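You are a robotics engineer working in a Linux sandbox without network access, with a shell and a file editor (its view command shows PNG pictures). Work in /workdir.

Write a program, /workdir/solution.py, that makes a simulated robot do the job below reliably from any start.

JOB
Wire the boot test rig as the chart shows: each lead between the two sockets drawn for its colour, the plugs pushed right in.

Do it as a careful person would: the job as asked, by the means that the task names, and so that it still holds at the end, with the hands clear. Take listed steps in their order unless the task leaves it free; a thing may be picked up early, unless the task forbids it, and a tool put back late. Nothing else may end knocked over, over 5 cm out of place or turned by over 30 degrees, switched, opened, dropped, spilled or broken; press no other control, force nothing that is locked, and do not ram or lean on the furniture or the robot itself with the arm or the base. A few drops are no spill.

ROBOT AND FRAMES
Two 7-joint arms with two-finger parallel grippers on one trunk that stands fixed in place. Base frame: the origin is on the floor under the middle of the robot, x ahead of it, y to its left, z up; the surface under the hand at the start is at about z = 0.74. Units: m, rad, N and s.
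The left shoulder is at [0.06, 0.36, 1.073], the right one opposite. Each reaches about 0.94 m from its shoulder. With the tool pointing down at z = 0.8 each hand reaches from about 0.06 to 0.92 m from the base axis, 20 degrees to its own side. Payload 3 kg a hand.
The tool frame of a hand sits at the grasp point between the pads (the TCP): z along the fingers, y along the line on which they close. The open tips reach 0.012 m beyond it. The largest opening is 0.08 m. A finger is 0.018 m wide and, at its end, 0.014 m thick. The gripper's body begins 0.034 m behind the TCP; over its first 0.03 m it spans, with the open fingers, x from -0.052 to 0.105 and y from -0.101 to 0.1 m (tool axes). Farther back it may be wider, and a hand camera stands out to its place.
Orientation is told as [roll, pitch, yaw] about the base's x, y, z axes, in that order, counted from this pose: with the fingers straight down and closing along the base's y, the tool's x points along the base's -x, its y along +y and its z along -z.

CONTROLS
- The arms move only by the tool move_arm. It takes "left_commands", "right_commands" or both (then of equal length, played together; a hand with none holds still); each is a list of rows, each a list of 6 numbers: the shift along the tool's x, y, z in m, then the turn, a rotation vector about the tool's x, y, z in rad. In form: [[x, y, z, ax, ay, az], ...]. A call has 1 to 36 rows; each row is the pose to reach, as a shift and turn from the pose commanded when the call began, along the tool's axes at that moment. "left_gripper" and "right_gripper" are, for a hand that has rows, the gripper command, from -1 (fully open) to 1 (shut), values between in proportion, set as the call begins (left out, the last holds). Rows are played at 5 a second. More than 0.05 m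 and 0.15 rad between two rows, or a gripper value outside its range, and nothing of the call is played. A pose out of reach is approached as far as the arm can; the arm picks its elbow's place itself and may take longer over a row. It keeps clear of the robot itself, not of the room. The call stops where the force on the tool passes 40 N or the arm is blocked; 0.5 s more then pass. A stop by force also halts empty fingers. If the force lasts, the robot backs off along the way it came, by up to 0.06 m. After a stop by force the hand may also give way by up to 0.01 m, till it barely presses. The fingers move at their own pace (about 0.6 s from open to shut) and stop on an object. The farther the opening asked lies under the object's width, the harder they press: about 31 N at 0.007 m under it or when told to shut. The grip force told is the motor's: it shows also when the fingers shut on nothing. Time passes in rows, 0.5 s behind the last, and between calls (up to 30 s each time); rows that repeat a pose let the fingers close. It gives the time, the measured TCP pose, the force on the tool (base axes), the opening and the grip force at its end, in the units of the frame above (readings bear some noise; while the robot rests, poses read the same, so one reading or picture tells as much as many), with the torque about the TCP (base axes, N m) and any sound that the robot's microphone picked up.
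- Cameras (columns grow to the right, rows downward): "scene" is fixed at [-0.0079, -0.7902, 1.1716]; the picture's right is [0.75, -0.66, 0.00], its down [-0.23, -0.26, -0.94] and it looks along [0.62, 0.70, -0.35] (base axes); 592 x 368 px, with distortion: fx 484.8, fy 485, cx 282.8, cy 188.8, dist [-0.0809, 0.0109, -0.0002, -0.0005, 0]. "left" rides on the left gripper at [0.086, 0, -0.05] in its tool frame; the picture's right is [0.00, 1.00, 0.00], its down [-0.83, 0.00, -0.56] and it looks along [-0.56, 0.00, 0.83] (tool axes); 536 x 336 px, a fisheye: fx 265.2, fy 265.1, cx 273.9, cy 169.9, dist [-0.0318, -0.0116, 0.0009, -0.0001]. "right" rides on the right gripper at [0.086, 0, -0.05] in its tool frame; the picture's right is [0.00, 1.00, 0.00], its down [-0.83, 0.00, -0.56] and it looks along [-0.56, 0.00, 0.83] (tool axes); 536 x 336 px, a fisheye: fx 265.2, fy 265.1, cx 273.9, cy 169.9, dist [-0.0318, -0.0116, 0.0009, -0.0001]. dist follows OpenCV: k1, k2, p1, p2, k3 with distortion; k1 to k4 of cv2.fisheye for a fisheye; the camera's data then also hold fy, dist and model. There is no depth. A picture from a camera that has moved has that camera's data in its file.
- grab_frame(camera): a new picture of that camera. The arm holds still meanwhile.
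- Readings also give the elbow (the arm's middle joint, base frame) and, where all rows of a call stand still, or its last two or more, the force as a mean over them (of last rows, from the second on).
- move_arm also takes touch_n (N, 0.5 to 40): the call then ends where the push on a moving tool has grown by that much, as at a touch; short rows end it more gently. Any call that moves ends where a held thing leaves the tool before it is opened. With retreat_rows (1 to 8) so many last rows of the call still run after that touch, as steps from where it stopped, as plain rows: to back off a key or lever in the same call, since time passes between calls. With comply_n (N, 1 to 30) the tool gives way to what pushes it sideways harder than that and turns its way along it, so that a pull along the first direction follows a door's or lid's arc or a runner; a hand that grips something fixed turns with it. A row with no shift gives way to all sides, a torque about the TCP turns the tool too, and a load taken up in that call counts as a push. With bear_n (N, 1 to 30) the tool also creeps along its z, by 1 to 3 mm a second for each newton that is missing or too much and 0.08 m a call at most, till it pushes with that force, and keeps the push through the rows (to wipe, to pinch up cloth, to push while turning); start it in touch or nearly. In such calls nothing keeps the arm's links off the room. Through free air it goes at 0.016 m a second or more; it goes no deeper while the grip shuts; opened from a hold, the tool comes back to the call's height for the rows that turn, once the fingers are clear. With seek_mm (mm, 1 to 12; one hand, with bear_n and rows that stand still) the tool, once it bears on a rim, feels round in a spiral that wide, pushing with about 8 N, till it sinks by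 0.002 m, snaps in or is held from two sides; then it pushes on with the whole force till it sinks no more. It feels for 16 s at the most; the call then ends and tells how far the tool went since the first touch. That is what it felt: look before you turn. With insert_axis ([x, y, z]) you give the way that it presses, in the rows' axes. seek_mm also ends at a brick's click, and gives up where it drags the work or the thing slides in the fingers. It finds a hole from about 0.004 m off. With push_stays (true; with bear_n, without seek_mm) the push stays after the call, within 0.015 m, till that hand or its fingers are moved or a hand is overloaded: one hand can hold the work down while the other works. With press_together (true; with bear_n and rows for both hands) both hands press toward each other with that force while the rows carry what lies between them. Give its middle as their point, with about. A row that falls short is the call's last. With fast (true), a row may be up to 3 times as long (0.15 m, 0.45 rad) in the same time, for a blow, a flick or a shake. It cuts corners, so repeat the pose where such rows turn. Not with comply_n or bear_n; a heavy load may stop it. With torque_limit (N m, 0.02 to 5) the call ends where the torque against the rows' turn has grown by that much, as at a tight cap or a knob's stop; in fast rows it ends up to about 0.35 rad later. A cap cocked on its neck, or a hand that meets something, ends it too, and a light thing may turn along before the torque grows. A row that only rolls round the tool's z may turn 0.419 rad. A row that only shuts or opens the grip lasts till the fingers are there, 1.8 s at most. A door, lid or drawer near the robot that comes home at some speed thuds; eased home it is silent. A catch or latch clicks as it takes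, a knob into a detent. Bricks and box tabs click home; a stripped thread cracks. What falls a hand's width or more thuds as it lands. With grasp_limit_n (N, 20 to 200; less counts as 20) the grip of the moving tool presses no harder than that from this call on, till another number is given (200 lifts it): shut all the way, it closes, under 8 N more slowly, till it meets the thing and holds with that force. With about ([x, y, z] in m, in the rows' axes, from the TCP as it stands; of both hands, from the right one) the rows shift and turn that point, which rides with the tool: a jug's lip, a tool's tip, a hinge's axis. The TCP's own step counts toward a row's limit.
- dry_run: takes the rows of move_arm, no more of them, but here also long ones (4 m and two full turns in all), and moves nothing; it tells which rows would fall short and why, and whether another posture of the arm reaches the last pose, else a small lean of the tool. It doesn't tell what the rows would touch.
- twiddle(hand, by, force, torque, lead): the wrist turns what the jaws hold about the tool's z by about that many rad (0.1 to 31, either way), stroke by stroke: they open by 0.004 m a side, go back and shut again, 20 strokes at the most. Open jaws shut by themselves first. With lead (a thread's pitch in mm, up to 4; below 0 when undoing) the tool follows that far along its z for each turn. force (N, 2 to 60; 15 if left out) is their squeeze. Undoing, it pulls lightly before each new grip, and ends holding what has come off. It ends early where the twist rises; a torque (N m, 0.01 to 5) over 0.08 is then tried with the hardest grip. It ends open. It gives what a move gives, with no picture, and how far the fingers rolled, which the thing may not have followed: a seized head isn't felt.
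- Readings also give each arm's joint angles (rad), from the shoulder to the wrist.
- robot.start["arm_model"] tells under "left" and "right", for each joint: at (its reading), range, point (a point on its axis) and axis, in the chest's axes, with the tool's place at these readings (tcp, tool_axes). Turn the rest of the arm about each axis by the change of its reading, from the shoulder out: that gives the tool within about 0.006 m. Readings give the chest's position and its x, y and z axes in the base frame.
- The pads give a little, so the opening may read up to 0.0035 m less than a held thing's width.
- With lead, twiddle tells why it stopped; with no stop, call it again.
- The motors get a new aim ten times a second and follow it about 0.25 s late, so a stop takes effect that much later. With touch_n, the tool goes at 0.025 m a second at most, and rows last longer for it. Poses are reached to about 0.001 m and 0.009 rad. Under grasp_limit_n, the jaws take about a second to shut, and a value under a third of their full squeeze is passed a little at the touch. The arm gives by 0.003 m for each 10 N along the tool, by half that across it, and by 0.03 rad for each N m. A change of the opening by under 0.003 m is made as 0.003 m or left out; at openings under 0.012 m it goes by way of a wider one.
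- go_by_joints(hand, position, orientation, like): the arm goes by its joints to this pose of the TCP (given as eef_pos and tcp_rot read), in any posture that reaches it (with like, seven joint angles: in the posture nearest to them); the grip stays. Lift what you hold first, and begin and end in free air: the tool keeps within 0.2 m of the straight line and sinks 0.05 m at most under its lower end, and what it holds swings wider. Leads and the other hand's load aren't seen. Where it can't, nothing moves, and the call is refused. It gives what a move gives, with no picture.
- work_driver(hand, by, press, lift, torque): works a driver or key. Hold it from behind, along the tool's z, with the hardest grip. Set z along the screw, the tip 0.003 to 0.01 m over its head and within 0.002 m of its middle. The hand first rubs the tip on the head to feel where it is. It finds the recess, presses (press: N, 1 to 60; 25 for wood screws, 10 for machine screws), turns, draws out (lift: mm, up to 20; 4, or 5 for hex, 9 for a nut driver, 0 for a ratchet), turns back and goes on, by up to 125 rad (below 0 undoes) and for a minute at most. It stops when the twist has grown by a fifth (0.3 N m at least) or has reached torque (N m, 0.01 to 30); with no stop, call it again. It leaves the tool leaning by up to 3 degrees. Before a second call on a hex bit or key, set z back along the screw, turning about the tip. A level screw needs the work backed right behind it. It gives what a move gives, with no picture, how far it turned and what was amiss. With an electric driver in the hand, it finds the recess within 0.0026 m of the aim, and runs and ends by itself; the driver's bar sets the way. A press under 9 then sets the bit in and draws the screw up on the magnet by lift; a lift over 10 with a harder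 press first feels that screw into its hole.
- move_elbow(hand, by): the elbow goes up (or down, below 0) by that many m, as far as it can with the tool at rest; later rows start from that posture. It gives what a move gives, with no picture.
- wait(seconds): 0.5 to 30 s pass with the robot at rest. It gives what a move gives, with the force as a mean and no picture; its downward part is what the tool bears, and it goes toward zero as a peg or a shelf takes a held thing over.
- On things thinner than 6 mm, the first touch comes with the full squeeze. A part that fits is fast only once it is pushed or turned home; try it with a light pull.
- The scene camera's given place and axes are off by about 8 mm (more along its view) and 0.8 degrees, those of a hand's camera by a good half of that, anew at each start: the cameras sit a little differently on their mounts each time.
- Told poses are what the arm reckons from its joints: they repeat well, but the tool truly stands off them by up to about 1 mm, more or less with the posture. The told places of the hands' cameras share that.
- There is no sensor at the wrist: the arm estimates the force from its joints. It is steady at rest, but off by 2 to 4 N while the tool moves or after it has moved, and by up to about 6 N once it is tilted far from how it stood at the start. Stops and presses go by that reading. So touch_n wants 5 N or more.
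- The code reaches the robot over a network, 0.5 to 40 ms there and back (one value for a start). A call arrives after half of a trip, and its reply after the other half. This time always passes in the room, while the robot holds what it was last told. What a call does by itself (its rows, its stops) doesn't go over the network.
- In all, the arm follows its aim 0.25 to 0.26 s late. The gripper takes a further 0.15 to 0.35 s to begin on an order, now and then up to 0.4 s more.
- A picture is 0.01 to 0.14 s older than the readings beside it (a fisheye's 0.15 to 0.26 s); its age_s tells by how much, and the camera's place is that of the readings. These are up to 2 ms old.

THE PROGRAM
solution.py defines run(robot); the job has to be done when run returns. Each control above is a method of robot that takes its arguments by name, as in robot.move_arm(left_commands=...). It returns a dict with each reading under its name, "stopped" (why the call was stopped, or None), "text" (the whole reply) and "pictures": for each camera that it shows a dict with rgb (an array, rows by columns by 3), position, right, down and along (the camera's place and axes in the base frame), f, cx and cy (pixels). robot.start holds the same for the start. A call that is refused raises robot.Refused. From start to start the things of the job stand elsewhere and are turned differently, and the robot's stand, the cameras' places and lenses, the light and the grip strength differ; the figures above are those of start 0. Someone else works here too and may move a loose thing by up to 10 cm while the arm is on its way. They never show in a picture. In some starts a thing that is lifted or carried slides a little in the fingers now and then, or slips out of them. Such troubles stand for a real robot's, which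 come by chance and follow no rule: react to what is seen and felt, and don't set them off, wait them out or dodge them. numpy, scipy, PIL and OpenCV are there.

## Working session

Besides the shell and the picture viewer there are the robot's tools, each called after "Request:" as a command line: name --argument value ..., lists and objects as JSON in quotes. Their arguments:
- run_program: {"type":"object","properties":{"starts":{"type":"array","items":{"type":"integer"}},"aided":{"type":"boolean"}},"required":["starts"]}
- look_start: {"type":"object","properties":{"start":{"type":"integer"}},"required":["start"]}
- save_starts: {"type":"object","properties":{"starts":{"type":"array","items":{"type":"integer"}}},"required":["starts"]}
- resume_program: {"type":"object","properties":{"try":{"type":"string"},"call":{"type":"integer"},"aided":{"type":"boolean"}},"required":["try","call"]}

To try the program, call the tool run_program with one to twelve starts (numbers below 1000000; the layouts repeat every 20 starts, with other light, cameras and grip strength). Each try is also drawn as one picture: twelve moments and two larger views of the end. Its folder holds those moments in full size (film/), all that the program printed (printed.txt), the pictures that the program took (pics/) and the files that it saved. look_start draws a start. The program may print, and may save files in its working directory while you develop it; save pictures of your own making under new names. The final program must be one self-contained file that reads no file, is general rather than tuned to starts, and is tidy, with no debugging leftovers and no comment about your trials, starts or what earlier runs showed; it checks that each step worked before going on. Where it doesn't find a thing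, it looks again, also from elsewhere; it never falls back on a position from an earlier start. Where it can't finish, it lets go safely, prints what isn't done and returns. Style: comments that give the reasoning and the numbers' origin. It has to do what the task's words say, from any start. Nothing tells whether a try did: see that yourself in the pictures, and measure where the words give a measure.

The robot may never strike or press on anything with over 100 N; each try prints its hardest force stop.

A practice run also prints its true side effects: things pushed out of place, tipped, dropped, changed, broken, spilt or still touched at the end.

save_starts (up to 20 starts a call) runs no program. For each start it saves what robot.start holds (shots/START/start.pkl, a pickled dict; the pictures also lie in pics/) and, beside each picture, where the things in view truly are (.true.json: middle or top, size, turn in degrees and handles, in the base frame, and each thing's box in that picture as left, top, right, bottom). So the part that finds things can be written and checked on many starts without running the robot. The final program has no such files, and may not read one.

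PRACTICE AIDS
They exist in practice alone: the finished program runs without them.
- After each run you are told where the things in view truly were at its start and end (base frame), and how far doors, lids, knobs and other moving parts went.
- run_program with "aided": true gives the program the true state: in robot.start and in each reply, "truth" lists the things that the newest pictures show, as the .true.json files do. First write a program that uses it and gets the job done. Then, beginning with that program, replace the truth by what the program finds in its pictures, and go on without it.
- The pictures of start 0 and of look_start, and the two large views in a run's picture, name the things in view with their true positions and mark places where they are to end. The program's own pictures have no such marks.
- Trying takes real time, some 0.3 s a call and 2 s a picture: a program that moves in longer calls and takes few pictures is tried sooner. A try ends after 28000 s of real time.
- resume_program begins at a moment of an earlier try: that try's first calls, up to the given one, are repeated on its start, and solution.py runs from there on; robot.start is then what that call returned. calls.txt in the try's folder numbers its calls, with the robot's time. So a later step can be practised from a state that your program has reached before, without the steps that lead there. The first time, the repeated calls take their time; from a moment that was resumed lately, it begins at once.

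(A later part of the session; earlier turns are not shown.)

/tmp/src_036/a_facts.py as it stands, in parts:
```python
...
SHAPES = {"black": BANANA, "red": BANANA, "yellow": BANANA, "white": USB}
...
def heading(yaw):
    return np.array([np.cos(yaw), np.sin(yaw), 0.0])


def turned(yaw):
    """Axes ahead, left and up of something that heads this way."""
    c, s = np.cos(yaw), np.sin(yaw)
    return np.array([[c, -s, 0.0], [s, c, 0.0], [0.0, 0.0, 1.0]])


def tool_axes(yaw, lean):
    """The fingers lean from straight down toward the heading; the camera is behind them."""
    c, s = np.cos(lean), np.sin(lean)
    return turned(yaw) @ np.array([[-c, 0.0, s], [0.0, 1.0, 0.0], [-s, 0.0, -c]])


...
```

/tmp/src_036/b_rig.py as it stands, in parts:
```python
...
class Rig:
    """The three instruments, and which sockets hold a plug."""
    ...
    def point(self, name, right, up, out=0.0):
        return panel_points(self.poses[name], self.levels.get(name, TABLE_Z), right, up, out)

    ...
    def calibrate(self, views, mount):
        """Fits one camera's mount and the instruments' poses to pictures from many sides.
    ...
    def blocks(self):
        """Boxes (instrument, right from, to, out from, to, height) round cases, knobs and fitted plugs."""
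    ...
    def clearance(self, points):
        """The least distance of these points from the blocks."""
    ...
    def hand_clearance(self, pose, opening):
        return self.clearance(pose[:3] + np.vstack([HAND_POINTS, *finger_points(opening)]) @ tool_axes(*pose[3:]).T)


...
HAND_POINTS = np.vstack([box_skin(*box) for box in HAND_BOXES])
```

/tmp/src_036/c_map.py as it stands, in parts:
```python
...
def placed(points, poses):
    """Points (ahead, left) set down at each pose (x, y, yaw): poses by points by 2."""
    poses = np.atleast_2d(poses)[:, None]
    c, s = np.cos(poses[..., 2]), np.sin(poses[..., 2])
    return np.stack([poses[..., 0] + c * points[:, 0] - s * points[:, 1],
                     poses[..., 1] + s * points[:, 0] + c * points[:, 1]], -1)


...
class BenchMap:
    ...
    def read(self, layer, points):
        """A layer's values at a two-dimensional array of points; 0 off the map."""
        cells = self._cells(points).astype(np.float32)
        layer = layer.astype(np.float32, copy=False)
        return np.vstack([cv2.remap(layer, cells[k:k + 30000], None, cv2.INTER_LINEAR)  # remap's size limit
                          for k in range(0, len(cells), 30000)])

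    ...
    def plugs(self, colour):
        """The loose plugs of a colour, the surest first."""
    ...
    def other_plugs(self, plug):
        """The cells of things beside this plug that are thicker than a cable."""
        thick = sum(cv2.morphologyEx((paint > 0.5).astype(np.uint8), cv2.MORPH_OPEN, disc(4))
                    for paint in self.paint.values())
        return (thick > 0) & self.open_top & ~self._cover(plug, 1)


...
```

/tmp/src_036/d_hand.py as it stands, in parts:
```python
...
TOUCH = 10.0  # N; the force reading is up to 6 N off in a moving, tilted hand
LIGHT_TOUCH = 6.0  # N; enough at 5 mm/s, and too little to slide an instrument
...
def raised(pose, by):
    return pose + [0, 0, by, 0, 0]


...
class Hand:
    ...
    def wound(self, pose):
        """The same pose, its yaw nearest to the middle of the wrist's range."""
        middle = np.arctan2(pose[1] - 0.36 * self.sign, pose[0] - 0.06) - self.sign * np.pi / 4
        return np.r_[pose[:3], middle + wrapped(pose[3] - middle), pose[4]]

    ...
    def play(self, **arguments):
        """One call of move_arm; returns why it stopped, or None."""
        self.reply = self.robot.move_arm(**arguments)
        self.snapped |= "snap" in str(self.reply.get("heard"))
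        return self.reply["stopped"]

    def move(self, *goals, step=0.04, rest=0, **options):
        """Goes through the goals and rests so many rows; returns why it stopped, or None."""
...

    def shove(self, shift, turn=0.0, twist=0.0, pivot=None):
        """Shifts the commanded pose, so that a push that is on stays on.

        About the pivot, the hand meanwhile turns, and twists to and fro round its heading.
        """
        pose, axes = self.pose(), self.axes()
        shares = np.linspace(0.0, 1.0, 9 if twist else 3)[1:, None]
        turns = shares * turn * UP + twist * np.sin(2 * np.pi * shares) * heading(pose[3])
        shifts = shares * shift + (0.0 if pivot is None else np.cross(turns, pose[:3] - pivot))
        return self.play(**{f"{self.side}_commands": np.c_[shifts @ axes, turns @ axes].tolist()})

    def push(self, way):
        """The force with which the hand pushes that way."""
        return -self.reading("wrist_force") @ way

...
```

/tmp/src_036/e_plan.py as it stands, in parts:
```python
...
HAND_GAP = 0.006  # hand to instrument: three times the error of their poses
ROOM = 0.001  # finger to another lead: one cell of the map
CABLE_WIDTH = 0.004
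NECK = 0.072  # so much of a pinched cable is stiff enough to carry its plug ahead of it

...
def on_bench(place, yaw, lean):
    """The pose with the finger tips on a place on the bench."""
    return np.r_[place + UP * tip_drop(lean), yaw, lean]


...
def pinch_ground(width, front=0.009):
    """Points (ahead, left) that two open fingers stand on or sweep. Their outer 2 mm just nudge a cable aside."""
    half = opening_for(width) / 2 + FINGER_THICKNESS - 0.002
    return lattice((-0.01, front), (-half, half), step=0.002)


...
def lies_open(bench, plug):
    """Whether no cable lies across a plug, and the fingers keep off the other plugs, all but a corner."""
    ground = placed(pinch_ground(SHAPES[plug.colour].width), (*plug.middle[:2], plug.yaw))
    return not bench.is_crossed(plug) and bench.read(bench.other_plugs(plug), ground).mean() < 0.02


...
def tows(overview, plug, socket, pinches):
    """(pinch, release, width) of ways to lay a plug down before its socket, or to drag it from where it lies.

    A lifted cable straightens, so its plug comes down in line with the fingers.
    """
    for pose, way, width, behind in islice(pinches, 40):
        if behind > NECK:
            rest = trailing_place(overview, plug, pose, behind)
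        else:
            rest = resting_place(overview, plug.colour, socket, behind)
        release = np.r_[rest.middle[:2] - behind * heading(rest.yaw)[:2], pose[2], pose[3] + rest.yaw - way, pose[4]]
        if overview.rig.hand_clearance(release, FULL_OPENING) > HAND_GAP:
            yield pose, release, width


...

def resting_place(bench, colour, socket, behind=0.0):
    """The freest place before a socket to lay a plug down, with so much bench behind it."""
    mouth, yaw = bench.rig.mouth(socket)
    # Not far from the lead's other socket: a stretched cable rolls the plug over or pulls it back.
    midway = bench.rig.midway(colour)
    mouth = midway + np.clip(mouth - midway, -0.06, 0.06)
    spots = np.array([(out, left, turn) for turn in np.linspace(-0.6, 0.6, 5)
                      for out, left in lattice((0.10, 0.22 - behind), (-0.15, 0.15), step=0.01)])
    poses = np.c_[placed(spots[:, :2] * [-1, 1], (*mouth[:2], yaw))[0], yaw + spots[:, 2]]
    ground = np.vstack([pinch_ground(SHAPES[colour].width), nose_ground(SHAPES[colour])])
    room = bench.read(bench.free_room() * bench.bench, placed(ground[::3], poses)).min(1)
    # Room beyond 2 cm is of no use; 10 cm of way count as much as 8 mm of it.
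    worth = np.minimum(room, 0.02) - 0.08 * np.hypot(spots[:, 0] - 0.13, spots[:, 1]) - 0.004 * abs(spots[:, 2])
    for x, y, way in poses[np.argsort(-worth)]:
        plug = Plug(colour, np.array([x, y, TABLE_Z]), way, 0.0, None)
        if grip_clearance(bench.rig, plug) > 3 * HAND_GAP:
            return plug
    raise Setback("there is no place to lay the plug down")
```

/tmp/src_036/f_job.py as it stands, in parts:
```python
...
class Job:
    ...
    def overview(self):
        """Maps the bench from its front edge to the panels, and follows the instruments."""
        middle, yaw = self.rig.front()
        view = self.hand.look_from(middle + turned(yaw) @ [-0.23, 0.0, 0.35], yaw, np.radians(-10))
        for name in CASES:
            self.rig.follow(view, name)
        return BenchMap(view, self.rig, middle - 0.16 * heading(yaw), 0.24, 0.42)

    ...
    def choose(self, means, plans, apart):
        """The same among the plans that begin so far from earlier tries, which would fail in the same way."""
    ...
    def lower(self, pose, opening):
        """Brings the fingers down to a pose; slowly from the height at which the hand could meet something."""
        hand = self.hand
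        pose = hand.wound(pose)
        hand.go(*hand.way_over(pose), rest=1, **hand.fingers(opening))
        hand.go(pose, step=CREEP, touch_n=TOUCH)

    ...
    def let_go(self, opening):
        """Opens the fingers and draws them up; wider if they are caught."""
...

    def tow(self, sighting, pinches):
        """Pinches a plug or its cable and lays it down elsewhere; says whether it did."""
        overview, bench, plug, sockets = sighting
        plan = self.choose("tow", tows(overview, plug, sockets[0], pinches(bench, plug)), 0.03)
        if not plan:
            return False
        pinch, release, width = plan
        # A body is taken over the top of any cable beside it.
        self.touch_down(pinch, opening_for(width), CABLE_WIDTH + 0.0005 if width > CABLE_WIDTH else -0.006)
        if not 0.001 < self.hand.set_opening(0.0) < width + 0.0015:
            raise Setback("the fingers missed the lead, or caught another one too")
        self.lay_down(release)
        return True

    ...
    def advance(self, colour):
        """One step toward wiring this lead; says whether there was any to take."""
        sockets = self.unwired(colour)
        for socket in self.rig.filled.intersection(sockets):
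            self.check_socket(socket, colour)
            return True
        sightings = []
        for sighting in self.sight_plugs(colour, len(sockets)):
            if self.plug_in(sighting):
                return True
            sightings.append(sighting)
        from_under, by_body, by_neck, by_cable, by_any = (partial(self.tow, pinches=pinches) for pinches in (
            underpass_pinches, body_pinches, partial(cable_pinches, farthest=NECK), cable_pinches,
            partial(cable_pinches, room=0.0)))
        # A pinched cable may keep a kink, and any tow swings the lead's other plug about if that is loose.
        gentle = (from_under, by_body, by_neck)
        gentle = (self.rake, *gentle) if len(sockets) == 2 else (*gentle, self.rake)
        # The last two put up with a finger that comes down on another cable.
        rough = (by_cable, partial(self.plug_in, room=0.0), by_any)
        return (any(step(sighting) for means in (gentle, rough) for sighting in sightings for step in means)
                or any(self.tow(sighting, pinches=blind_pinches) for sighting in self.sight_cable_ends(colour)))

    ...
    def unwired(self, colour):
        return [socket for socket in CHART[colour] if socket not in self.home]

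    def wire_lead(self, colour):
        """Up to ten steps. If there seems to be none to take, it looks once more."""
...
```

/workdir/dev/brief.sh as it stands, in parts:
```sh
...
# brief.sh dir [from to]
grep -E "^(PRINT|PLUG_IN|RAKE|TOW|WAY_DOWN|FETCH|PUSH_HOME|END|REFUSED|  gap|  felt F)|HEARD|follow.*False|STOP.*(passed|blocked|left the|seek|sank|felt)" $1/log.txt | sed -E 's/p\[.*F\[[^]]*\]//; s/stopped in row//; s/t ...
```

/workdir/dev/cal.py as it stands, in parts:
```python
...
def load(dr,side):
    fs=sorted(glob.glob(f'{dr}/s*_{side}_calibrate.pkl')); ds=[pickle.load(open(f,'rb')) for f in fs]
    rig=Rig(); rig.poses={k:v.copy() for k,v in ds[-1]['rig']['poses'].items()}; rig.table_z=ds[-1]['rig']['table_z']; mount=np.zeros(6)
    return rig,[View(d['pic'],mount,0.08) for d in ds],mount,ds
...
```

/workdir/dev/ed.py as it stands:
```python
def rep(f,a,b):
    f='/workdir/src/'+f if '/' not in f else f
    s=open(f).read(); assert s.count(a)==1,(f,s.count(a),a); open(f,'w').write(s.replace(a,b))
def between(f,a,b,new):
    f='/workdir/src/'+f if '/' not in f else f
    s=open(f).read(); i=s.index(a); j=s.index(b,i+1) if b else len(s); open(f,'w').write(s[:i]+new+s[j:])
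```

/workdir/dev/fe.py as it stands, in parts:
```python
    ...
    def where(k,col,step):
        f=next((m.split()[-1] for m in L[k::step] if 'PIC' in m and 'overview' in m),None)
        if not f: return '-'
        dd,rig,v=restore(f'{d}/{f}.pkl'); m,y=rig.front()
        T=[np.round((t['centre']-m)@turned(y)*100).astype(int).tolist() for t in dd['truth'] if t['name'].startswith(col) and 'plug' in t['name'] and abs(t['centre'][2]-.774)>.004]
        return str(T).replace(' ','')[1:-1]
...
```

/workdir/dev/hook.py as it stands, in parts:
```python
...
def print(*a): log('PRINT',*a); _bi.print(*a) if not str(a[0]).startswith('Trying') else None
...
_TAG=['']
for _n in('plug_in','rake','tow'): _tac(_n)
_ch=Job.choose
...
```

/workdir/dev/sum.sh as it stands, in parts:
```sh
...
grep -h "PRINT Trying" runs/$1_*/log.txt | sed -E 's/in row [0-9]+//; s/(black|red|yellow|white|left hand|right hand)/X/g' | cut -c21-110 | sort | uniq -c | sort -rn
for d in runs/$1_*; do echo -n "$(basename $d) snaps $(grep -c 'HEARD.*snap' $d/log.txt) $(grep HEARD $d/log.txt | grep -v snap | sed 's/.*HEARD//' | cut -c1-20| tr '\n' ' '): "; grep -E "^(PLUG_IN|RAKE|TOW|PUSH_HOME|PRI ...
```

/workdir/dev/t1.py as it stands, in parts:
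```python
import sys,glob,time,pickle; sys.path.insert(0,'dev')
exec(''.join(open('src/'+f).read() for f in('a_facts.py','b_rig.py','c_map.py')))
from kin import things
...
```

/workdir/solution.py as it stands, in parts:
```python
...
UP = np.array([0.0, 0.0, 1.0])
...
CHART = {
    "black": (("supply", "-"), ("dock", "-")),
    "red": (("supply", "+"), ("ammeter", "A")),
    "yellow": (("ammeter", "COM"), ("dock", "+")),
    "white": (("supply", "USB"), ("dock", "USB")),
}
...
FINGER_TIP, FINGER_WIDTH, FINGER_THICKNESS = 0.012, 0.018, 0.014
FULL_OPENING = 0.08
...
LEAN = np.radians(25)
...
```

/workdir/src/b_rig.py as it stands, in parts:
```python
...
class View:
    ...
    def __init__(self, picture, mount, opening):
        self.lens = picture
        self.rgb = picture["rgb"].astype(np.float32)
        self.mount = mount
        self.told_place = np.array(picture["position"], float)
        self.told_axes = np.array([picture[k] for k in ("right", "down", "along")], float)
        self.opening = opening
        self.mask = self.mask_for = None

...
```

```bash
cd /workdir && cat > dev/raw.py <<'EOF'
# raw.py out dir cols scale from to [all] : the program's own pictures (overviews only unless all)
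import sys,glob,json,cv2,numpy as np,os
out,d,n,sc,a,b=sys.argv[1],sys.argv[2],int(sys.argv[3]),float(sys.argv[4]),int(sys.argv[5]),int(sys.argv[6]); ims=[]
for f in sorted(glob.glob(d+'/pics/*.json')):
    k=int(os.path.basename(f).split('_')[0]); j=json.load(open(f))
    if a<=k<=b and 'position' in j and (len(sys.argv)>7 or 1.07<j['position'][2]<1.11):
        im=cv2.imread(f[:-4]+'png')[::-1,::-1]; im=im if len(sys.argv)>7 else im[50:290,70:450]
        im=cv2.resize(im,None,fx=sc,fy=sc,interpolation=cv2.INTER_AREA if sc<1 else cv2.INTER_CUBIC); cv2.putText(im,os.path.basename(f)[:-5],(4,16),0,0.5,(0,255,0),1); ims.append(im)
print(len(ims)); ims+=[ims[0]*0]*(-len(ims)%n); cv2.imwrite(out,np.vstack([np.hstack(ims[k:k+n]) for k in range(0,len(ims),n)]))
EOF
ls runs/036_start777009/pics | grep png | sed 's/.png//; s/_left/l/; s/_right/r/' | tail -85 | head -40 | tr '\n' ' '; sed -n '385,410p' runs/036_start777009/calls.txt | tr '\n' ';'
```

```text
346r 348r 357r 359r 378r 383l 385l 387l 404l 406l 408l 423l 425l 440l 442l 444l 447l 449l 451l 466l 468l 470l 473l 475l 478l 480l 482l 484l 487l 489l 492l 494l 497l 499l 501l 503l 505l 507l 509l 512l 385 983.7 s move_arm;386 983.8 s grab_frame;387 987.1 s move_arm;388 987.2 s grab_frame;389 989.4 s move_arm;390 989.4 s grab_frame;391 991.7 s move_arm;392 992.6 s move_arm;393 992.6 s grab_frame;394 996.2 s move_arm;395 996.2 s grab_frame;396 998.7 s move_arm;397 998.7 s grab_frame;398 999.0 s dry_run;399 1003.5 s move_arm;400 1008.5 s move_arm;401 1011.8 s move_arm;402 1013.4 s move_arm;403 1021.1 s move_arm;404 1023.1 s move_arm;405 1028.0 s move_arm;406 1030.3 s move_arm;407 1032.5 s move_arm;408 1037.8 s move_arm;409 1043.6 s move_arm;410 1048.1 s move_arm;
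```

```bash
cd /workdir && python dev/raw.py /tmp/o.png runs/036_start777009 4 0.75 383 473 all
```

```text
18
```

View /tmp/o.png

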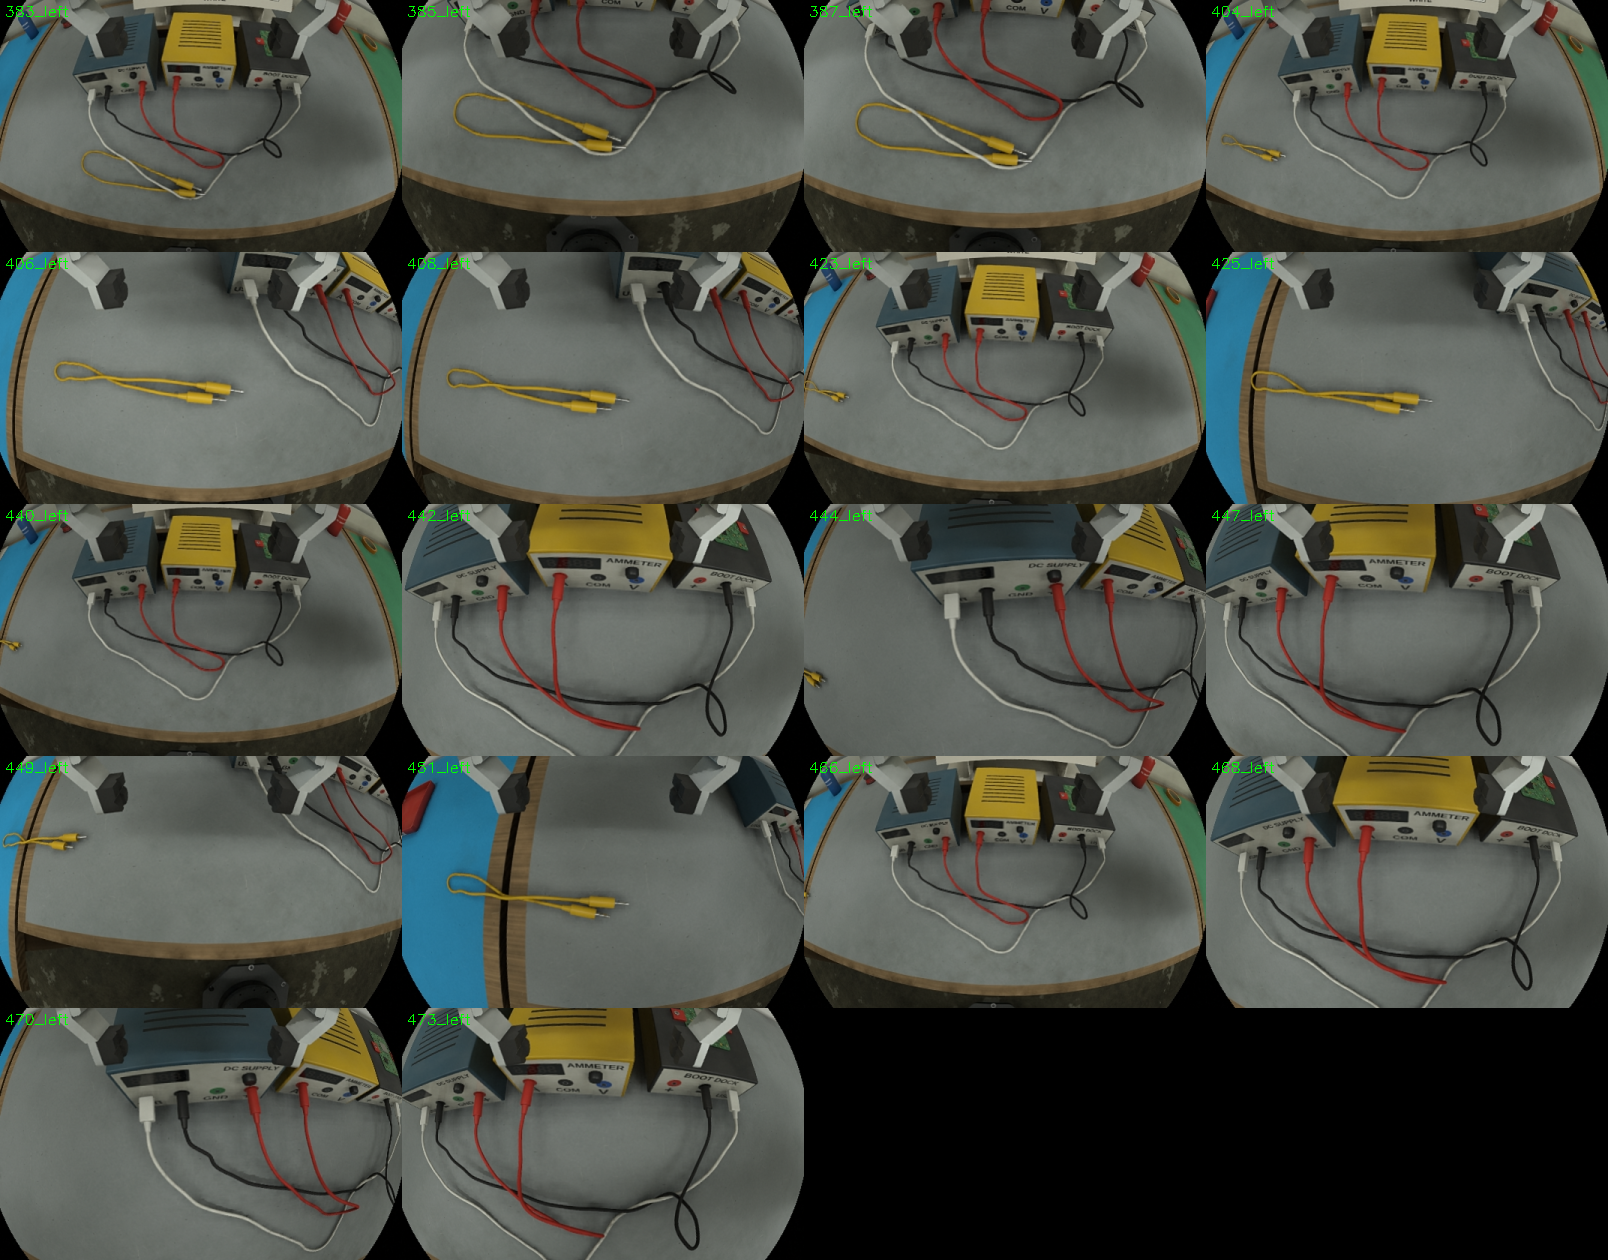

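```bash
cd /workdir && python dev/raw.py /tmp/o.png runs/036_start90010 5 0.85 20 520; for f in runs/0{28,32,34}_*/log.txt; do grep -v "follow\|PIC" $f | grep -B2 "passed its limit" | sed -E "s/ r\[[^]]*\]//; s/the force on the tool passed its limit//" | cut -c1-150; done | head -40
```

```text
23
  #147 360.1 l n3 {'touch_n': 8.0} p[0.5039, 0.0919, 0.874] F[0.9, -0.3, -1.5] T[-0.25, -0.1, -0.11] w0.0029  
  #148 364.8 l n21 {'touch_n': 8.0} p[0.5033, 0.0909, 0.7696] F[0.0, 1.5, 0.9] T[-0.31, -0.06, -0.06] w0.0029  
  #149 366.6 l n10 {'touch_n': 6.0} p[0.504, 0.0909, 0.7636] F[0.8, 1.4, 0.2] T[-0.05, 0.0, 0.06] w0.0029  STOP 7 (left):  at 40 N (the readings are f
  #539 1246.1 r n10 {'right_gripper': 0.68} p[0.3712, -0.1748, 0.8756] F[-2.3, 1.4, -1.7] T[-0.04, -0.26, 0.09] w0.0129  
  #540 1251.0 r n22 {'touch_n': 10.0} p[0.3712, -0.1767, 0.7653] F[-3.4, 2.3, -3.0] T[-0.11, -0.48, 0.22] w0.0129  
  #541 1254.2 r n17 {'touch_n': 6.0} p[0.3707, -0.1757, 0.7522] F[0.1, 1.0, -2.0] T[-0.06, -0.02, 0.23] w0.0129  STOP 14 (right):  at 40 N (the readin
  #426 940.4 l n2  p[0.6543, -0.1489, 0.7831] F[-13.0, 4.6, 1.8] T[-0.11, 0.15, 0.18] w0.0106  
  #427 942.5 l n8  p[0.6562, -0.1507, 0.7834] F[-15.4, 0.9, 0.1] T[-0.08, 0.12, 0.18] w0.0106  
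  #429 943.9 l n8  p[0.6566, -0.151, 0.7835] F[-4.0, 2.4, -0.3] T[0.06, -0.02, 0.33] w0.0106  STOP 3 (left):  at 40 N (the readings are from after the
  #105 229.2 l n2  p[0.5339, -0.1918, 0.7829] F[-13.0, 4.7, -0.2] T[0.15, 0.1, 0.14] w0.0107  
  #106 231.4 l n8  p[0.5376, -0.1932, 0.7826] F[-9.1, 0.4, -2.0] T[0.24, 0.08, 0.15] w0.0107  
  #107 232.9 l n8  p[0.5399, -0.193, 0.7823] F[-3.6, 2.6, 0.0] T[0.28, -0.11, 0.23] w0.0107  STOP 5 (left):  at 40 N (the readings are from after the 
--
  #277 605.0 r n22 {'touch_n': 10.0} p[0.4252, -0.216, 0.7704] F[1.9, -0.5, -0.7] T[0.25, 0.03, -0.01] w0.0206  
  #278 607.3 r n9 {'touch_n': 6.0} p[0.4263, -0.2167, 0.7607] F[1.3, -0.9, -0.3] T[0.39, -0.1, -0.01] w0.0206  
  #279 608.3 r n4 {'right_gripper': 1.0} p[0.4281, -0.2159, 0.7639] F[0.3, 0.6, 3.4] T[0.23, -0.16, -0.09] w0.0  STOP 1 (right):  at 44 N (the reading
--
  #562 1254.8 r n22 {'touch_n': 10.0} p[0.4329, -0.1821, 0.7705] F[0.2, 0.3, -2.0] T[0.19, -0.09, 0.1] w0.0215  
  #563 1257.1 r n9 {'touch_n': 6.0} p[0.4343, -0.1818, 0.7609] F[1.6, -0.7, -1.1] T[0.2, -0.01, 0.05] w0.0215  
  #564 1258.2 r n4 {'right_gripper': 1.0} p[0.4349, -0.1817, 0.7641] F[3.4, -0.4, 0.4] T[0.27, 0.05, -0.03] w0.0  STOP 1 (right):  at 40 N (the readin
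--
  #576 1290.3 r n22 {'touch_n': 10.0} p[0.4335, -0.2155, 0.7705] F[1.2, -0.6, -1.0] T[0.43, 0.1, 0.01] w0.0209  
  #577 1292.6 r n9 {'touch_n': 6.0} p[0.4331, -0.2152, 0.7602] F[0.9, 0.1, -1.1] T[0.25, 0.01, -0.03] w0.0209  
  #578 1294.1 r n4 {'right_gripper': 1.0} p[0.4335, -0.2147, 0.7639] F[0.9, 0.5, 2.0] T[0.08, -0.17, 0.06] w0.0099  STOP 1 (right):  at 44 N (the read
  #205 446.4 l n8  p[0.5985, -0.072, 0.7795] F[-7.8, -0.2, -2.9] T[-0.3, -0.01, -0.25] w0.0112  
  #206 447.3 l n2  p[0.5997, -0.0722, 0.7794] F[-11.9, 0.5, -0.6] T[-0.3, -0.08, -0.26] w0.0112  
  #207 448.1 l n8  p[0.6003, -0.0724, 0.7787] F[-0.4, -0.1, -0.6] T[-0.2, -0.37, -0.37] w0.0112  STOP 2 (left):  at 40 N (the readings are from after 
  #125 261.5 l n2  p[0.6901, -0.1189, 0.7829] F[-6.6, 2.4, -0.9] T[-0.21, -0.1, 0.1] w0.0108  
  #126 262.5 l n2  p[0.6913, -0.119, 0.7827] F[-10.3, 2.8, 1.0] T[-0.15, -0.09, 0.06] w0.0108  
  #127 263.4 l n8  p[0.6918, -0.1208, 0.7836] F[-0.4, -1.3, 1.9] T[-0.07, -0.01, -0.09] w0.0108  STOP 2 (left):  at 52 N (the readings are from after 
  #107 227.8 l n8  p[0.5358, -0.1911, 0.781] F[-13.0, 6.1, 0.3] T[0.23, 0.14, 0.06] w0.0109  
  #108 229.9 l n8  p[0.5378, -0.1917, 0.7811] F[-11.5, 5.9, 2.8] T[0.15, 0.44, 0.22] w0.011  
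  #110 232.1 l n8  p[0.5414, -0.192, 0.7821] F[1.5, 0.3, -2.3] T[0.33, 0.1, 0.12] w0.011  STOP 7 (left):  at 41 N (the readings are from after the sto
--
  #450 1032.3 l n8  p[0.5661, -0.1685, 0.779] F[-7.6, 0.2, -0.7] T[0.27, 0.32, 0.31] w0.011  
  #451 1033.2 l n2  p[0.5676, -0.1691, 0.7795] F[-18.9, 7.4, 7.3] T[0.28, 0.55, 0.31] w0.011  
  #452 1034.7 l n8  p[0.5698, -0.1696, 0.7803] F[-0.5, -2.7, -1.7] T[0.26, 0.08, 0.17] w0.011  STOP 5 (left):  at 54 N (the readings are from after th
  #98 226.4 r n2  p[0.6823, -0.1899, 0.7829] F[-6.0, -2.5, 1.7] T[0.19, 0.1, 0.2] w0.0109  
  #99 227.3 r n2  p[0.6831, -0.1902, 0.783] F[-10.7, -3.6, 1.3] T[0.15, 0.02, 0.4] w0.0109  
  #100 229.2 r n8  p[0.6844, -0.1912, 0.7835] F[-2.3, -4.3, 0.5] T[0.26, 0.13, -0.19] w0.0109  STOP 7 (right):  at 40 N (the readings are from after t
```

View /tmp/o.png

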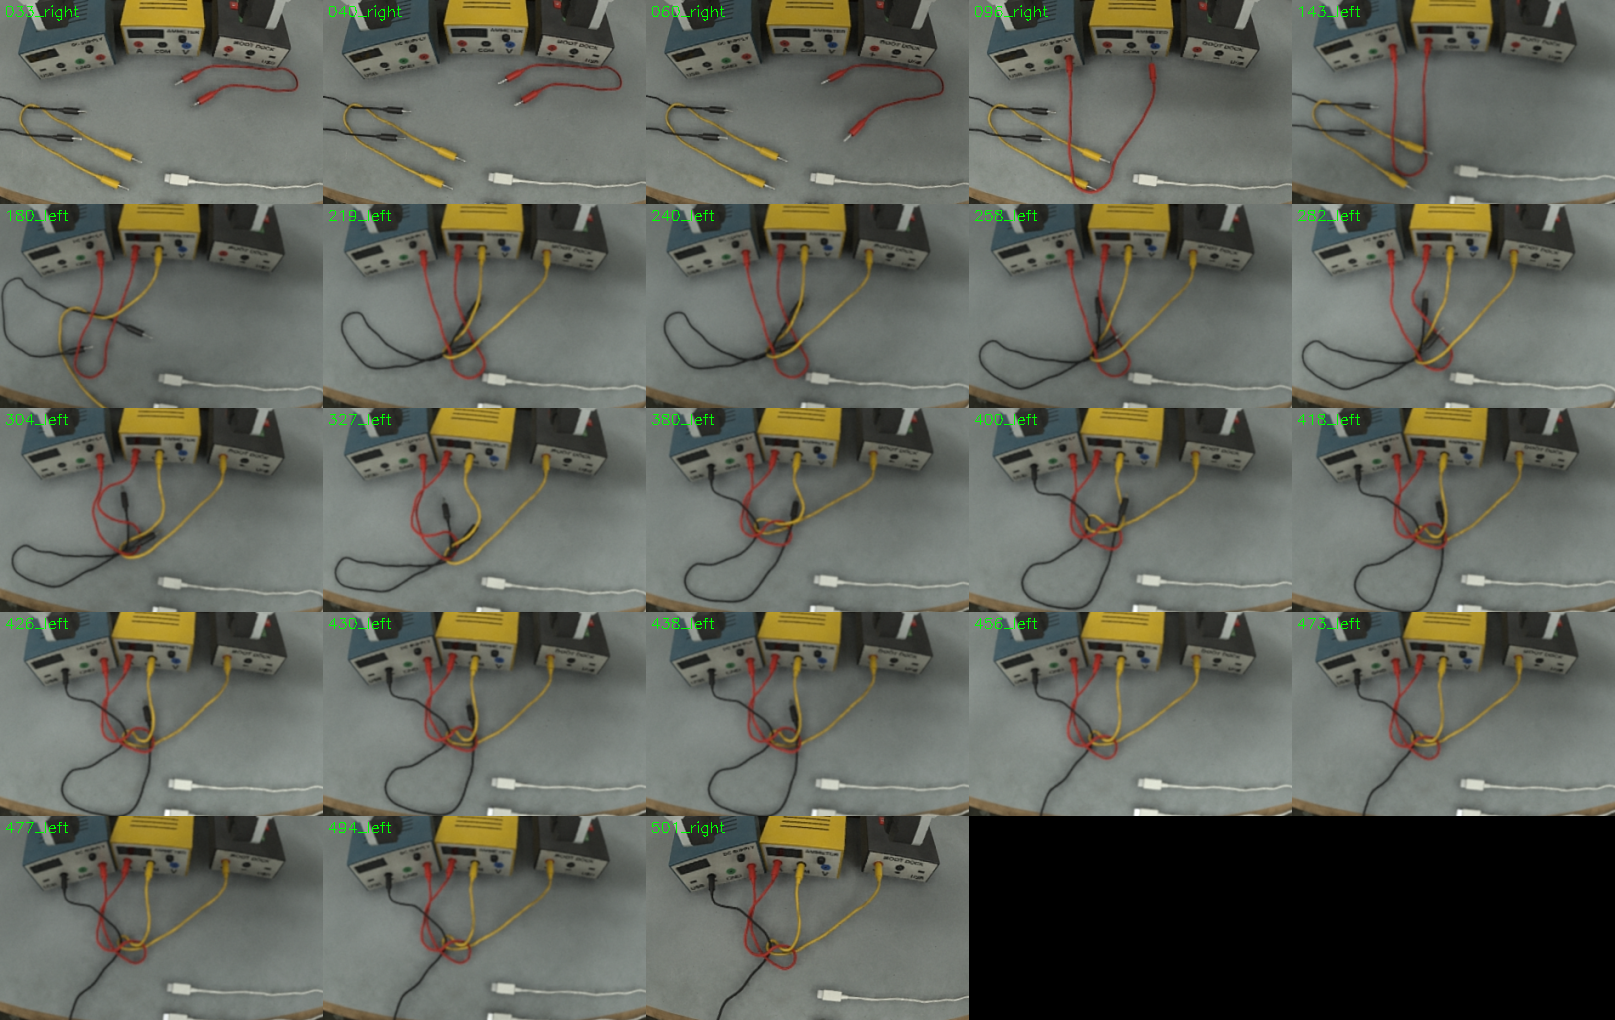

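```bash
cd /workdir && cat > dev/fs.py <<'EOF'
import glob,re,sys,collections,numpy as np
C=collections.Counter(); rows=[]
for f in sorted(sum([glob.glob(f'/workdir/runs/{r}_*/log.txt') for r in sys.argv[1:]],[])):
    L=open(f).read().split('\n')
    for i,l in enumerate(L):
        if l.startswith('PRESS'):
            col=l.split()[3]; seq=[]
            for m in L[i+1:]:
                if m.startswith('  press'): break
                g=re.match(r'  #\d+ \S+ . n(\d+) .*?p(\[.*?\]) r(\[.*?\]) F(\[.*?\])',m)
                if g: seq.append((int(g[1]),np.array(eval(g[2])),np.array(eval(g[4])),'snap' in m,'passed its' in m))
            if not seq: continue
            n,p,F,sn,st=seq[-1]; C[(col=='white',n,sn,st)]+=1
            tw=[round(float(np.linalg.norm((p-seq[k-1][1])[:2])*1000),1) for k in range(1,len(seq)) if seq[k][0]==8]
            if st: print(f[14:25],col,'snap' if sn else '',tw,[int(-s[2][0]) for s in seq])
for k in sorted(C): print('usb,n,snap,stop',k,C[k])
EOF
python dev/fs.py 028 032 034 035; echo; python dev/fs.py 016 019 | tail -8
```

```text
028_start13 yellow  [7.5, 3.1, 0.5] [7, 4, 6, 9, 7, 13, 15, 4]
028_start4/ black  [12.2, 11.1, 9.3, 6.1, 2.3] [6, 9, 5, 11, 4, 12, 6, 13, 9, 3]
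028_start6/ yellow  [9.3, 8.7, 8.1, 6.9, 5.7, 3.4, 0.6] [3, 13, 8, 10, 8, 6, 12, 7, 11, 7, 11, 0]
028_start7/ yellow  [1.9] [3, 3, 6, 10, 0]
032_start24 black  [14.5, 13.2, 12.5, 11.2, 9.3, 5.7, 3.6] [4, 9, 7, 9, 6, 12, 6, 13, 13, 11, -1]
032_start24 yellow  [9.8, 9.4, 8.8, 8.0, 6.7, 5.8, 2.3] [2, 6, 6, 8, 10, 10, 10, 7, 10, 9, 7, 18, 0]
032_start32 black  [1.6] [7, 3, 6, 10, 2]
032_start32 red snap [8.0, 6.3, 2.8] [6, 7, 6, 11, 11, 10, -1]
032_start36 red  [5.1, 1.9] [1, 8, 3, 13, 1]
034_start29 yellow  [6.7, 5.2, 4.7, 2.8, 2.9, 2.5] [12, 6, 12, 6, 11, 10, 11, 8, 1]
usb,n,snap,stop (False, 2, False, False) 217
usb,n,snap,stop (False, 8, False, True) 9
usb,n,snap,stop (False, 8, True, False) 1
usb,n,snap,stop (False, 8, True, True) 1
usb,n,snap,stop (True, 2, False, False) 72

usb,n,snap,stop (False, 2, False, False) 103
```

```bash
cd /workdir && sed -i 's/            if not seq: continue/            seq=seq[:1+next((k for k,s in enumerate(seq) if s[3] or s[4]),len(seq))]\n            if not seq: continue/' dev/fs.py; python dev/fs.py 028 032 034 035 | tail -8; for s in "032_start24 450" "032_start32 97" "028_start7 124"; do set -- $s; grep -A22 "^  #$2 " runs/$1/log.txt | grep -v "follow\|PIC" | sed -E "s/the force on the tool passed its limit//; s/\(the readings.*//" | cut -c1-160 | head -6; grep -A30 "^  #$2 " runs/$1/log.txt | grep "  gap"; done; grep -h "passed its" runs/032_start24/log.txt | head -1 | cut -c130-
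```

```text
034_start29 yellow  [6.7, 5.2, 4.7, 2.8, 2.9, 2.5] [12, 6, 12, 6, 11, 10, 11, 8, 1]
usb,n,snap,stop (False, 2, False, False) 5
usb,n,snap,stop (False, 2, True, False) 14
usb,n,snap,stop (False, 8, False, True) 9
usb,n,snap,stop (False, 8, True, False) 199
usb,n,snap,stop (False, 8, True, True) 1
usb,n,snap,stop (True, 2, True, False) 3
usb,n,snap,stop (True, 8, True, False) 69
  #450 1032.3 l n8  p[0.5661, -0.1685, 0.779] r[-0.01, -0.63, -0.2] F[-7.6, 0.2, -0.7] T[0.27, 0.32, 0.31] w0.011  
  #451 1033.2 l n2  p[0.5676, -0.1691, 0.7795] r[-0.01, -0.63, -0.19] F[-18.9, 7.4, 7.3] T[0.28, 0.55, 0.31] w0.011  
  #452 1034.7 l n8  p[0.5698, -0.1696, 0.7803] r[0.09, -0.63, -0.24] F[-0.5, -2.7, -1.7] T[0.26, 0.08, 0.17] w0.011  STOP 5 (left):  at 54 N 
  press -> True 
  draw_back (dock +) yellow 0.0243 -> None (0.0000 0.0000 0.0231)
  #453 1036.5 l n4 {'left_gripper': 0.4} p[0.5698, -0.1696, 0.7802] r[0.09, -0.63, -0.24] F[1.2, -2.8, -1.2] T[0.26, 0.02, 0.13] w0.024  
  gap (dock +) yellow -> 0.0050 true [5.5, 1.2, 1.0]
  #97 225.5 r n2  p[0.6803, -0.1895, 0.7828] r[0.0, -0.44, -0.0] F[-3.2, -2.5, 1.8] T[0.09, 0.17, -0.09] w0.0109  
  #98 226.4 r n2  p[0.6823, -0.1899, 0.7829] r[0.0, -0.44, 0.0] F[-6.0, -2.5, 1.7] T[0.19, 0.1, 0.2] w0.0109  
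  #99 227.3 r n2  p[0.6831, -0.1902, 0.783] r[0.01, -0.44, 0.01] F[-10.7, -3.6, 1.3] T[0.15, 0.02, 0.4] w0.0109  
  #100 229.2 r n8  p[0.6844, -0.1912, 0.7835] r[-0.04, -0.43, 0.04] F[-2.3, -4.3, 0.5] T[0.26, 0.13, -0.19] w0.0109  STOP 7 (right):  at 40 N 
  press -> True 
  draw_back (dock -) black 0.0205 -> None (0.0000 0.0000 0.0000)
  gap (dock -) black -> 0.0030 true [3.5, 1.0, -1.0]
  #124 260.6 l n2  p[0.6878, -0.1189, 0.7827] r[0.0, -0.44, -0.03] F[-3.7, 2.0, 0.8] T[-0.19, -0.08, 0.04] w0.0108  
  #125 261.5 l n2  p[0.6901, -0.1189, 0.7829] r[0.0, -0.44, -0.03] F[-6.6, 2.4, -0.9] T[-0.21, -0.1, 0.1] w0.0108  
  #126 262.5 l n2  p[0.6913, -0.119, 0.7827] r[0.0, -0.44, -0.03] F[-10.3, 2.8, 1.0] T[-0.15, -0.09, 0.06] w0.0108  
  #127 263.4 l n8  p[0.6918, -0.1208, 0.7836] r[0.06, -0.43, -0.06] F[-0.4, -1.3, 1.9] T[-0.07, -0.01, -0.09] w0.0108  STOP 2 (left):  at 52 N 
  press -> True 
  draw_back (ammeter COM) yellow 0.0223 -> None (0.0000 0.0000 0.0000)
  gap (ammeter COM) yellow -> 0.0020 true [2.5, 0.3, 0.0]
he force on the tool passed its limit at 41 N (the readings are from after the stop)
```

```bash
cd /workdir && cat > dev/fc.py <<'EOF'
exec(open('/workdir/dev/lib.py').read()); import re
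rows=[]
def signed(rig,P):
    best=(9,None)
    for name,r0,r1,o0,o1,h in rig.blocks():
        a,l,u=((P-rig.point(name,0.,0.))@turned(rig.poses[name][2])).T
        g=np.array([np.maximum(r0+l,-l-r1),np.maximum(o0+a,-a-o1),u-h]); d=np.where(g.max(0)>0,np.sqrt((np.maximum(g,0)**2).sum(0)),g.max(0))
        if d.min()<best[0] and o1<0.03: best=(d.min(),name+('K' if o1>0 else ''))
    return best
for f in sorted(sum([glob.glob(f'/workdir/runs/{r}_*/log.txt') for r in sys.argv[1:]],[])):
    L=open(f).read().split('\n')
    for i,l in enumerate(L):
        if l.startswith('PRESS'):
            seq=[]; pic=next(m.split()[-1] for m in L[i::-1] if 'PIC' in m)
            for m in L[i+1:]:
                if m.startswith('  press'): break
                if 'PIC' in m: pic=m.split()[-1]
                g=re.match(r'  #\d+ \S+ . n(\d+) .*?p(\[.*?\]) r(\[.*?\]) F(\[.*?\])',m)
                if g:
                    seq.append((np.array(eval(g[2])),np.array(eval(g[3])),'snap' in m,'passed its' in m))
                    if seq[-1][2] or seq[-1][3]: break
            if len(seq)<2: continue
            rig=Rig(); rig.__dict__.update(load(os.path.dirname(f)+'/'+pic+'.pkl')['rig'])
            p=seq[-1][0]; r=seq[-2][1]; A=Rotation.from_euler('xyz',r).as_matrix()@tool_axes(0,0); tw=SHAPES[l.split()[3]].twist
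            c=[signed(rig,p+Rotation.from_rotvec(t*heading(r[2])).apply(HAND_POINTS@A.T)) for t in (0,-tw,tw)]
            rows.append((min(c)[0]*1000,c[0][0]*1000,min(c)[1],f[14:25],' '.join(l.split()[1:4]),'STOP' if seq[-1][3] else '' if seq[-1][2] else 'nosnap',len(seq)))
rows.sort()
for k,r in enumerate(rows):
    if k<32 or r[5]=='STOP': print(k,'%.1f %.1f'%r[:2],*r[2:])
print(len(rows),np.percentile([r[0] for r in rows],[10,20,30,50]))
EOF
python dev/fc.py 028 032 034 035
```

```text
0 -21.5 -13.1 supply 035_start50 (ammeter A) red  11
1 -21.1 -11.6 supply 028_start10 (ammeter A) red  11
2 -19.8 -12.2 supply 032_start30 (ammeter A) red  10
3 -18.8 -18.3 supply 028_start4/ (ammeter A) red  15
4 -17.2 -8.5 ammeter 028_start4/ (dock +) yellow nosnap 15
5 -13.6 -6.0 ammeter 032_start24 (dock +) yellow STOP 13
6 -11.7 -3.9 ammeter 032_start24 (dock -) black STOP 11
7 -11.0 -3.9 ammeter 028_start4/ (dock -) black STOP 10
8 -10.4 -2.1 dock 034_start29 (ammeter COM) yellow STOP 9
9 -9.7 -1.6 ammeter 032_start32 (supply +) red STOP 7
10 -9.6 -8.9 supply 035_start42 (ammeter A) red  3
11 -9.4 -9.2 supply 032_start36 (ammeter A) red STOP 5
12 -9.3 -4.8 ammeter 032_start24 (dock -) black  8
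13 -9.2 -9.0 supply 032_start27 (ammeter A) red  8
14 -8.8 0.3 dock 028_start6/ (ammeter COM) yellow STOP 12
15 -8.7 -8.0 supply 028_start2/ (ammeter A) red  3
16 -7.8 -7.8 supply 028_start7/ (ammeter A) red  3
17 -7.8 -7.8 supply 035_start47 (ammeter A) red  4
18 -7.7 -4.5 ammeter 028_start4/ (dock -) black  12
19 -7.6 -3.8 ammeter 032_start31 (dock +) yellow  11
20 -7.3 2.2 dock 035_start46 (ammeter COM) yellow  5
21 -7.0 -6.6 supply 032_start36 (ammeter COM) yellow  6
22 -6.1 -2.3 ammeter 032_start35 (supply +) red  3
23 -5.7 -2.5 dock 035_start47 (ammeter COM) yellow  6
24 -5.6 -5.6 supply 028_start1/ (ammeter A) red  6
25 -5.4 -1.6 supply 035_start57 (ammeter COM) yellow  13
26 -5.2 -2.1 ammeter 028_start4/ (dock +) yellow  5
27 -4.7 -2.7 ammeter 028_start13 (supply +) red  8
28 -4.7 -4.7 supply 028_start1/ (ammeter COM) yellow  6
29 -4.6 1.7 dock 028_start7/ (ammeter COM) yellow STOP 5
30 -4.1 -1.0 ammeter 032_start32 (dock -) black STOP 5
31 -4.1 -4.1 supply 035_start41 (ammeter A) red  5
39 -2.0 8.1 dock 028_start13 (ammeter COM) yellow STOP 8
300 [-4.13736777  1.24685215  3.68899869  6.6025043 ]
```

```bash
cd /workdir && cat > /tmp/e.py <<'EOF'
exec(open('dev/ed.py').read())
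B,C,D,E,F='b_rig.py','c_map.py','d_hand.py','e_plan.py','f_job.py'
between(D,'    def shove(self','    def push(self','''    def can_twist(self, angle):
        """Whether the end of the hand that sinks in this twist round its heading stays 5 mm off the instruments."""
        pose, points = self.pose(), HAND_POINTS @ self.axes().T
        twisted = Rotation.from_rotvec(angle * heading(pose[3])).apply(points)
        sinking = twisted[twisted[:, 2] < points[:, 2] - 0.0025]
        return not len(sinking) or self.rig.clearance(pose[:3] + sinking) > 0.005

    def shove(self, shift, turn=0.0, twist=0.0, pivot=None):
        """Shifts the commanded pose, so that a push that is on stays on.

        About the pivot, the hand meanwhile turns, and twists out and back twice: once each way if there is room.
        """
        pose, axes = self.pose(), self.axes()
        twists = [angle for angle in (twist, -twist) if angle and self.can_twist(angle)]
        shares = np.linspace(0.0, 1.0, 9 if twists else 3)[1:, None]
        turns = shares * turn * UP
        if twists:
            turns += np.where(shares < 0.5, twists[0], twists[-1]) * abs(np.sin(2 * np.pi * shares)) * heading(pose[3])
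        shifts = shares * shift + (0.0 if pivot is None else np.cross(turns, pose[:3] - pivot))
        return self.play(**{f"{self.side}_commands": np.c_[shifts @ axes, turns @ axes].tolist()})

''')
rep(E,'''def resting_place(bench''','''def partings(bench, plug):
    """(start, end) of strokes that push a plug sideways off another one, by twice a finger's thickness.

    The lowest edge of the shut, leaning fingers fits into the groove between the two plugs.
    """
    width, stroke = SHAPES[plug.colour].width, 2 * FINGER_THICKNESS
    ground = pinch_ground(width)
    crowd = bench.read(bench.other_plugs(plug), placed(ground, (*plug.middle[:2], plug.yaw)))[0]
    way = plug.yaw - np.copysign(np.pi / 2, crowd @ ground[:, 1])
    if crowd.mean() < CORNER or not bench.read(bench.bench, (plug.middle + stroke * heading(way))[None, None]).all():
        return
    edge = FINGER_WIDTH / 2 * np.cos(LEAN) - FINGER_TIP * np.sin(LEAN)  # from the TCP, toward where the hand leans
    for yaw, lean in ((way + np.pi, LEAN), (way, -LEAN)):
        start = on_bench(plug.middle - (width / 2 + 0.0005 + edge) * heading(way), yaw, lean)
        end = start + np.r_[stroke * heading(way), 0, 0]
        if all(bench.rig.hand_clearance(pose, 0.0) > HAND_GAP for pose in (start, end)):
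            yield start, end


def resting_place(bench''')
rep(E,'''bench.read(bench.other_plugs(plug), ground).mean() < 0.02''','''bench.read(bench.other_plugs(plug), ground).mean() < CORNER''')
rep(E,'''CABLE_WIDTH = 0.004
''','''CORNER = 0.02  # of the fingers' ground: so little of another plug is just pushed aside
CABLE_WIDTH = 0.004
''')
rep(E,'''        if overview.rig.hand_clearance(release, FULL_OPENING) > HAND_GAP:
            yield pose, release, width''','''        in_view = overview.read(overview.seen, rest.middle[None, None]).all()
        if in_view and overview.rig.hand_clearance(release, FULL_OPENING) > HAND_GAP:
            yield pose, release, width''')
rep(F,'''    def tow(self, sighting, pinches):''','''    def part(self, sighting):
        """Pushes a plug off another one that lies beside it; says whether it did."""
        _, bench, plug, _ = sighting
        plan = self.choose("part", partings(bench, plug), 0.004)
        if not plan:
            return False
        hand, start = self.hand, self.hand.wound(plan[0])
        top = raised(start, SHAPES[plug.colour].height)
        self.lower(raised(top, 0.004), 0.0)
        hand.move(raised(top, -0.004), step=0.0012, touch_n=LIGHT_TOUCH)  # the groove takes 3 mm of the edge
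        hand.move(raised(start + plan[1] - plan[0], 0.003), step=0.002, touch_n=TOUCH)
        self.let_go(0.0)
        return True

    def tow(self, sighting, pinches):''')
rep(F,'''gentle = (from_under, by_body, by_neck)''','''gentle = (from_under, by_body, by_neck, self.part)''')
EOF
python /tmp/e.py; sed -i "s/for _n in('plug_in','rake','tow')/for _n in('plug_in','rake','tow','part')/" dev/hook.py; sed -i 's/RAKE|TOW/RAKE|PART|TOW/; s|s/^RAKE <(.).\*/\\1k/;|& s/^PART <(.).*/\\1p/;|' dev/sum.sh; sed -i 's/RAKE|TOW/RAKE|PART|TOW/' dev/brief.sh
cat >> dev/res.py <<'EOF'
def _fresh(robot,done,sides=('right','left')):
    robot.start.setdefault('pictures',{}).setdefault('scene',{'position':[0,-.79,1.2]}); job=Job(robot); job.hand=job.hands[sides[0]]
    for s in sides: job.calibrate(job.hands[s])
    for S in (job.rig.filled,job.home,job.pushed,job.latched): S.update(s for c in done for s in CHART[c])
    return job
EOF
dev/mk.sh && cat dev/res.py >> solution.py && cat >> solution.py <<'EOF'
def _run(robot):
    job=_fresh(robot,('black','red','white'),('left','right'))
    job.wire_lead('yellow'); print(job.unwired('yellow'))
EOF
```

```text
1877 solution.py
```

Request:
resume_program --try "036_start777009" --call 409 --aided true

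```text
start 777009: the program ran to its end; ended at 1144 s after 62 calls; force stops 0; side effects: none; picture: runs/037_start777009/film.png
truly, at the start (base frame, m): black lead middle [0.571, 0.272, 0.743]; black test plug middle [0.545, 0.102, 0.746], turned -1.0 degrees; black test plug middle [0.593, 0.102, 0.746], turned 0.0 degrees; red lead middle [0.503, -0.144, 0.747]; red test plug middle [0.538, -0.028, 0.747], turned -31.0 degrees; red test plug middle [0.584, -0.034, 0.746], turned -30.0 degrees; yellow lead middle [0.498, 0.098, 0.743]; yellow test plug middle [0.438, -0.017, 0.746], turned -17.0 degrees; yellow test plug middle [0.484, -0.031, 0.746], turned -17.0 degrees; white lead middle [0.536, -0.271, 0.742]; white data plug middle [0.448, -0.123, 0.744], turned 26.0 degrees; white data plug middle [0.485, -0.117, 0.744], turned 19.0 degrees; boot dock middle [0.771, -0.203, 0.774], turned -90.0 degrees; ammeter middle [0.762, -0.04, 0.782], turned -91.0 degrees; bench supply middle [0.75, 0.139, 0.787], turned -84.0 degrees; wiring chart middle [0.977, -0.074, 0.917], turned -86.0 degrees
truly, at the end (base frame, m): black lead middle [0.571, -0.071, 0.767]; black test plug middle [0.658, 0.148, 0.774], turned 97.0 degrees; black test plug middle [0.681, -0.202, 0.774], turned 90.0 degrees; red lead middle [0.568, -0.008, 0.771]; red test plug middle [0.665, 0.072, 0.774], turned -84.0 degrees; red test plug middle [0.678, 0.006, 0.774], turned 88.0 degrees; yellow lead middle [0.557, 0.667, 0.749]; yellow test plug middle [0.54, 0.532, 0.758], turned 175.0 degrees; white lead middle [0.55, -0.034, 0.752]; white data plug middle [0.65, 0.185, 0.774], turned -83.0 degrees; white data plug middle [0.677, -0.247, 0.773],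 turned -91.0 degrees; ammeter middle [0.767, -0.04, 0.782], turned -92.0 degrees; bench supply middle [0.75, 0.139, 0.787], turned -84.0 degrees; boot dock middle [0.772, -0.204, 0.774], turned -90.0 degrees
[('ammeter', 'COM'), ('dock', '+')]
```

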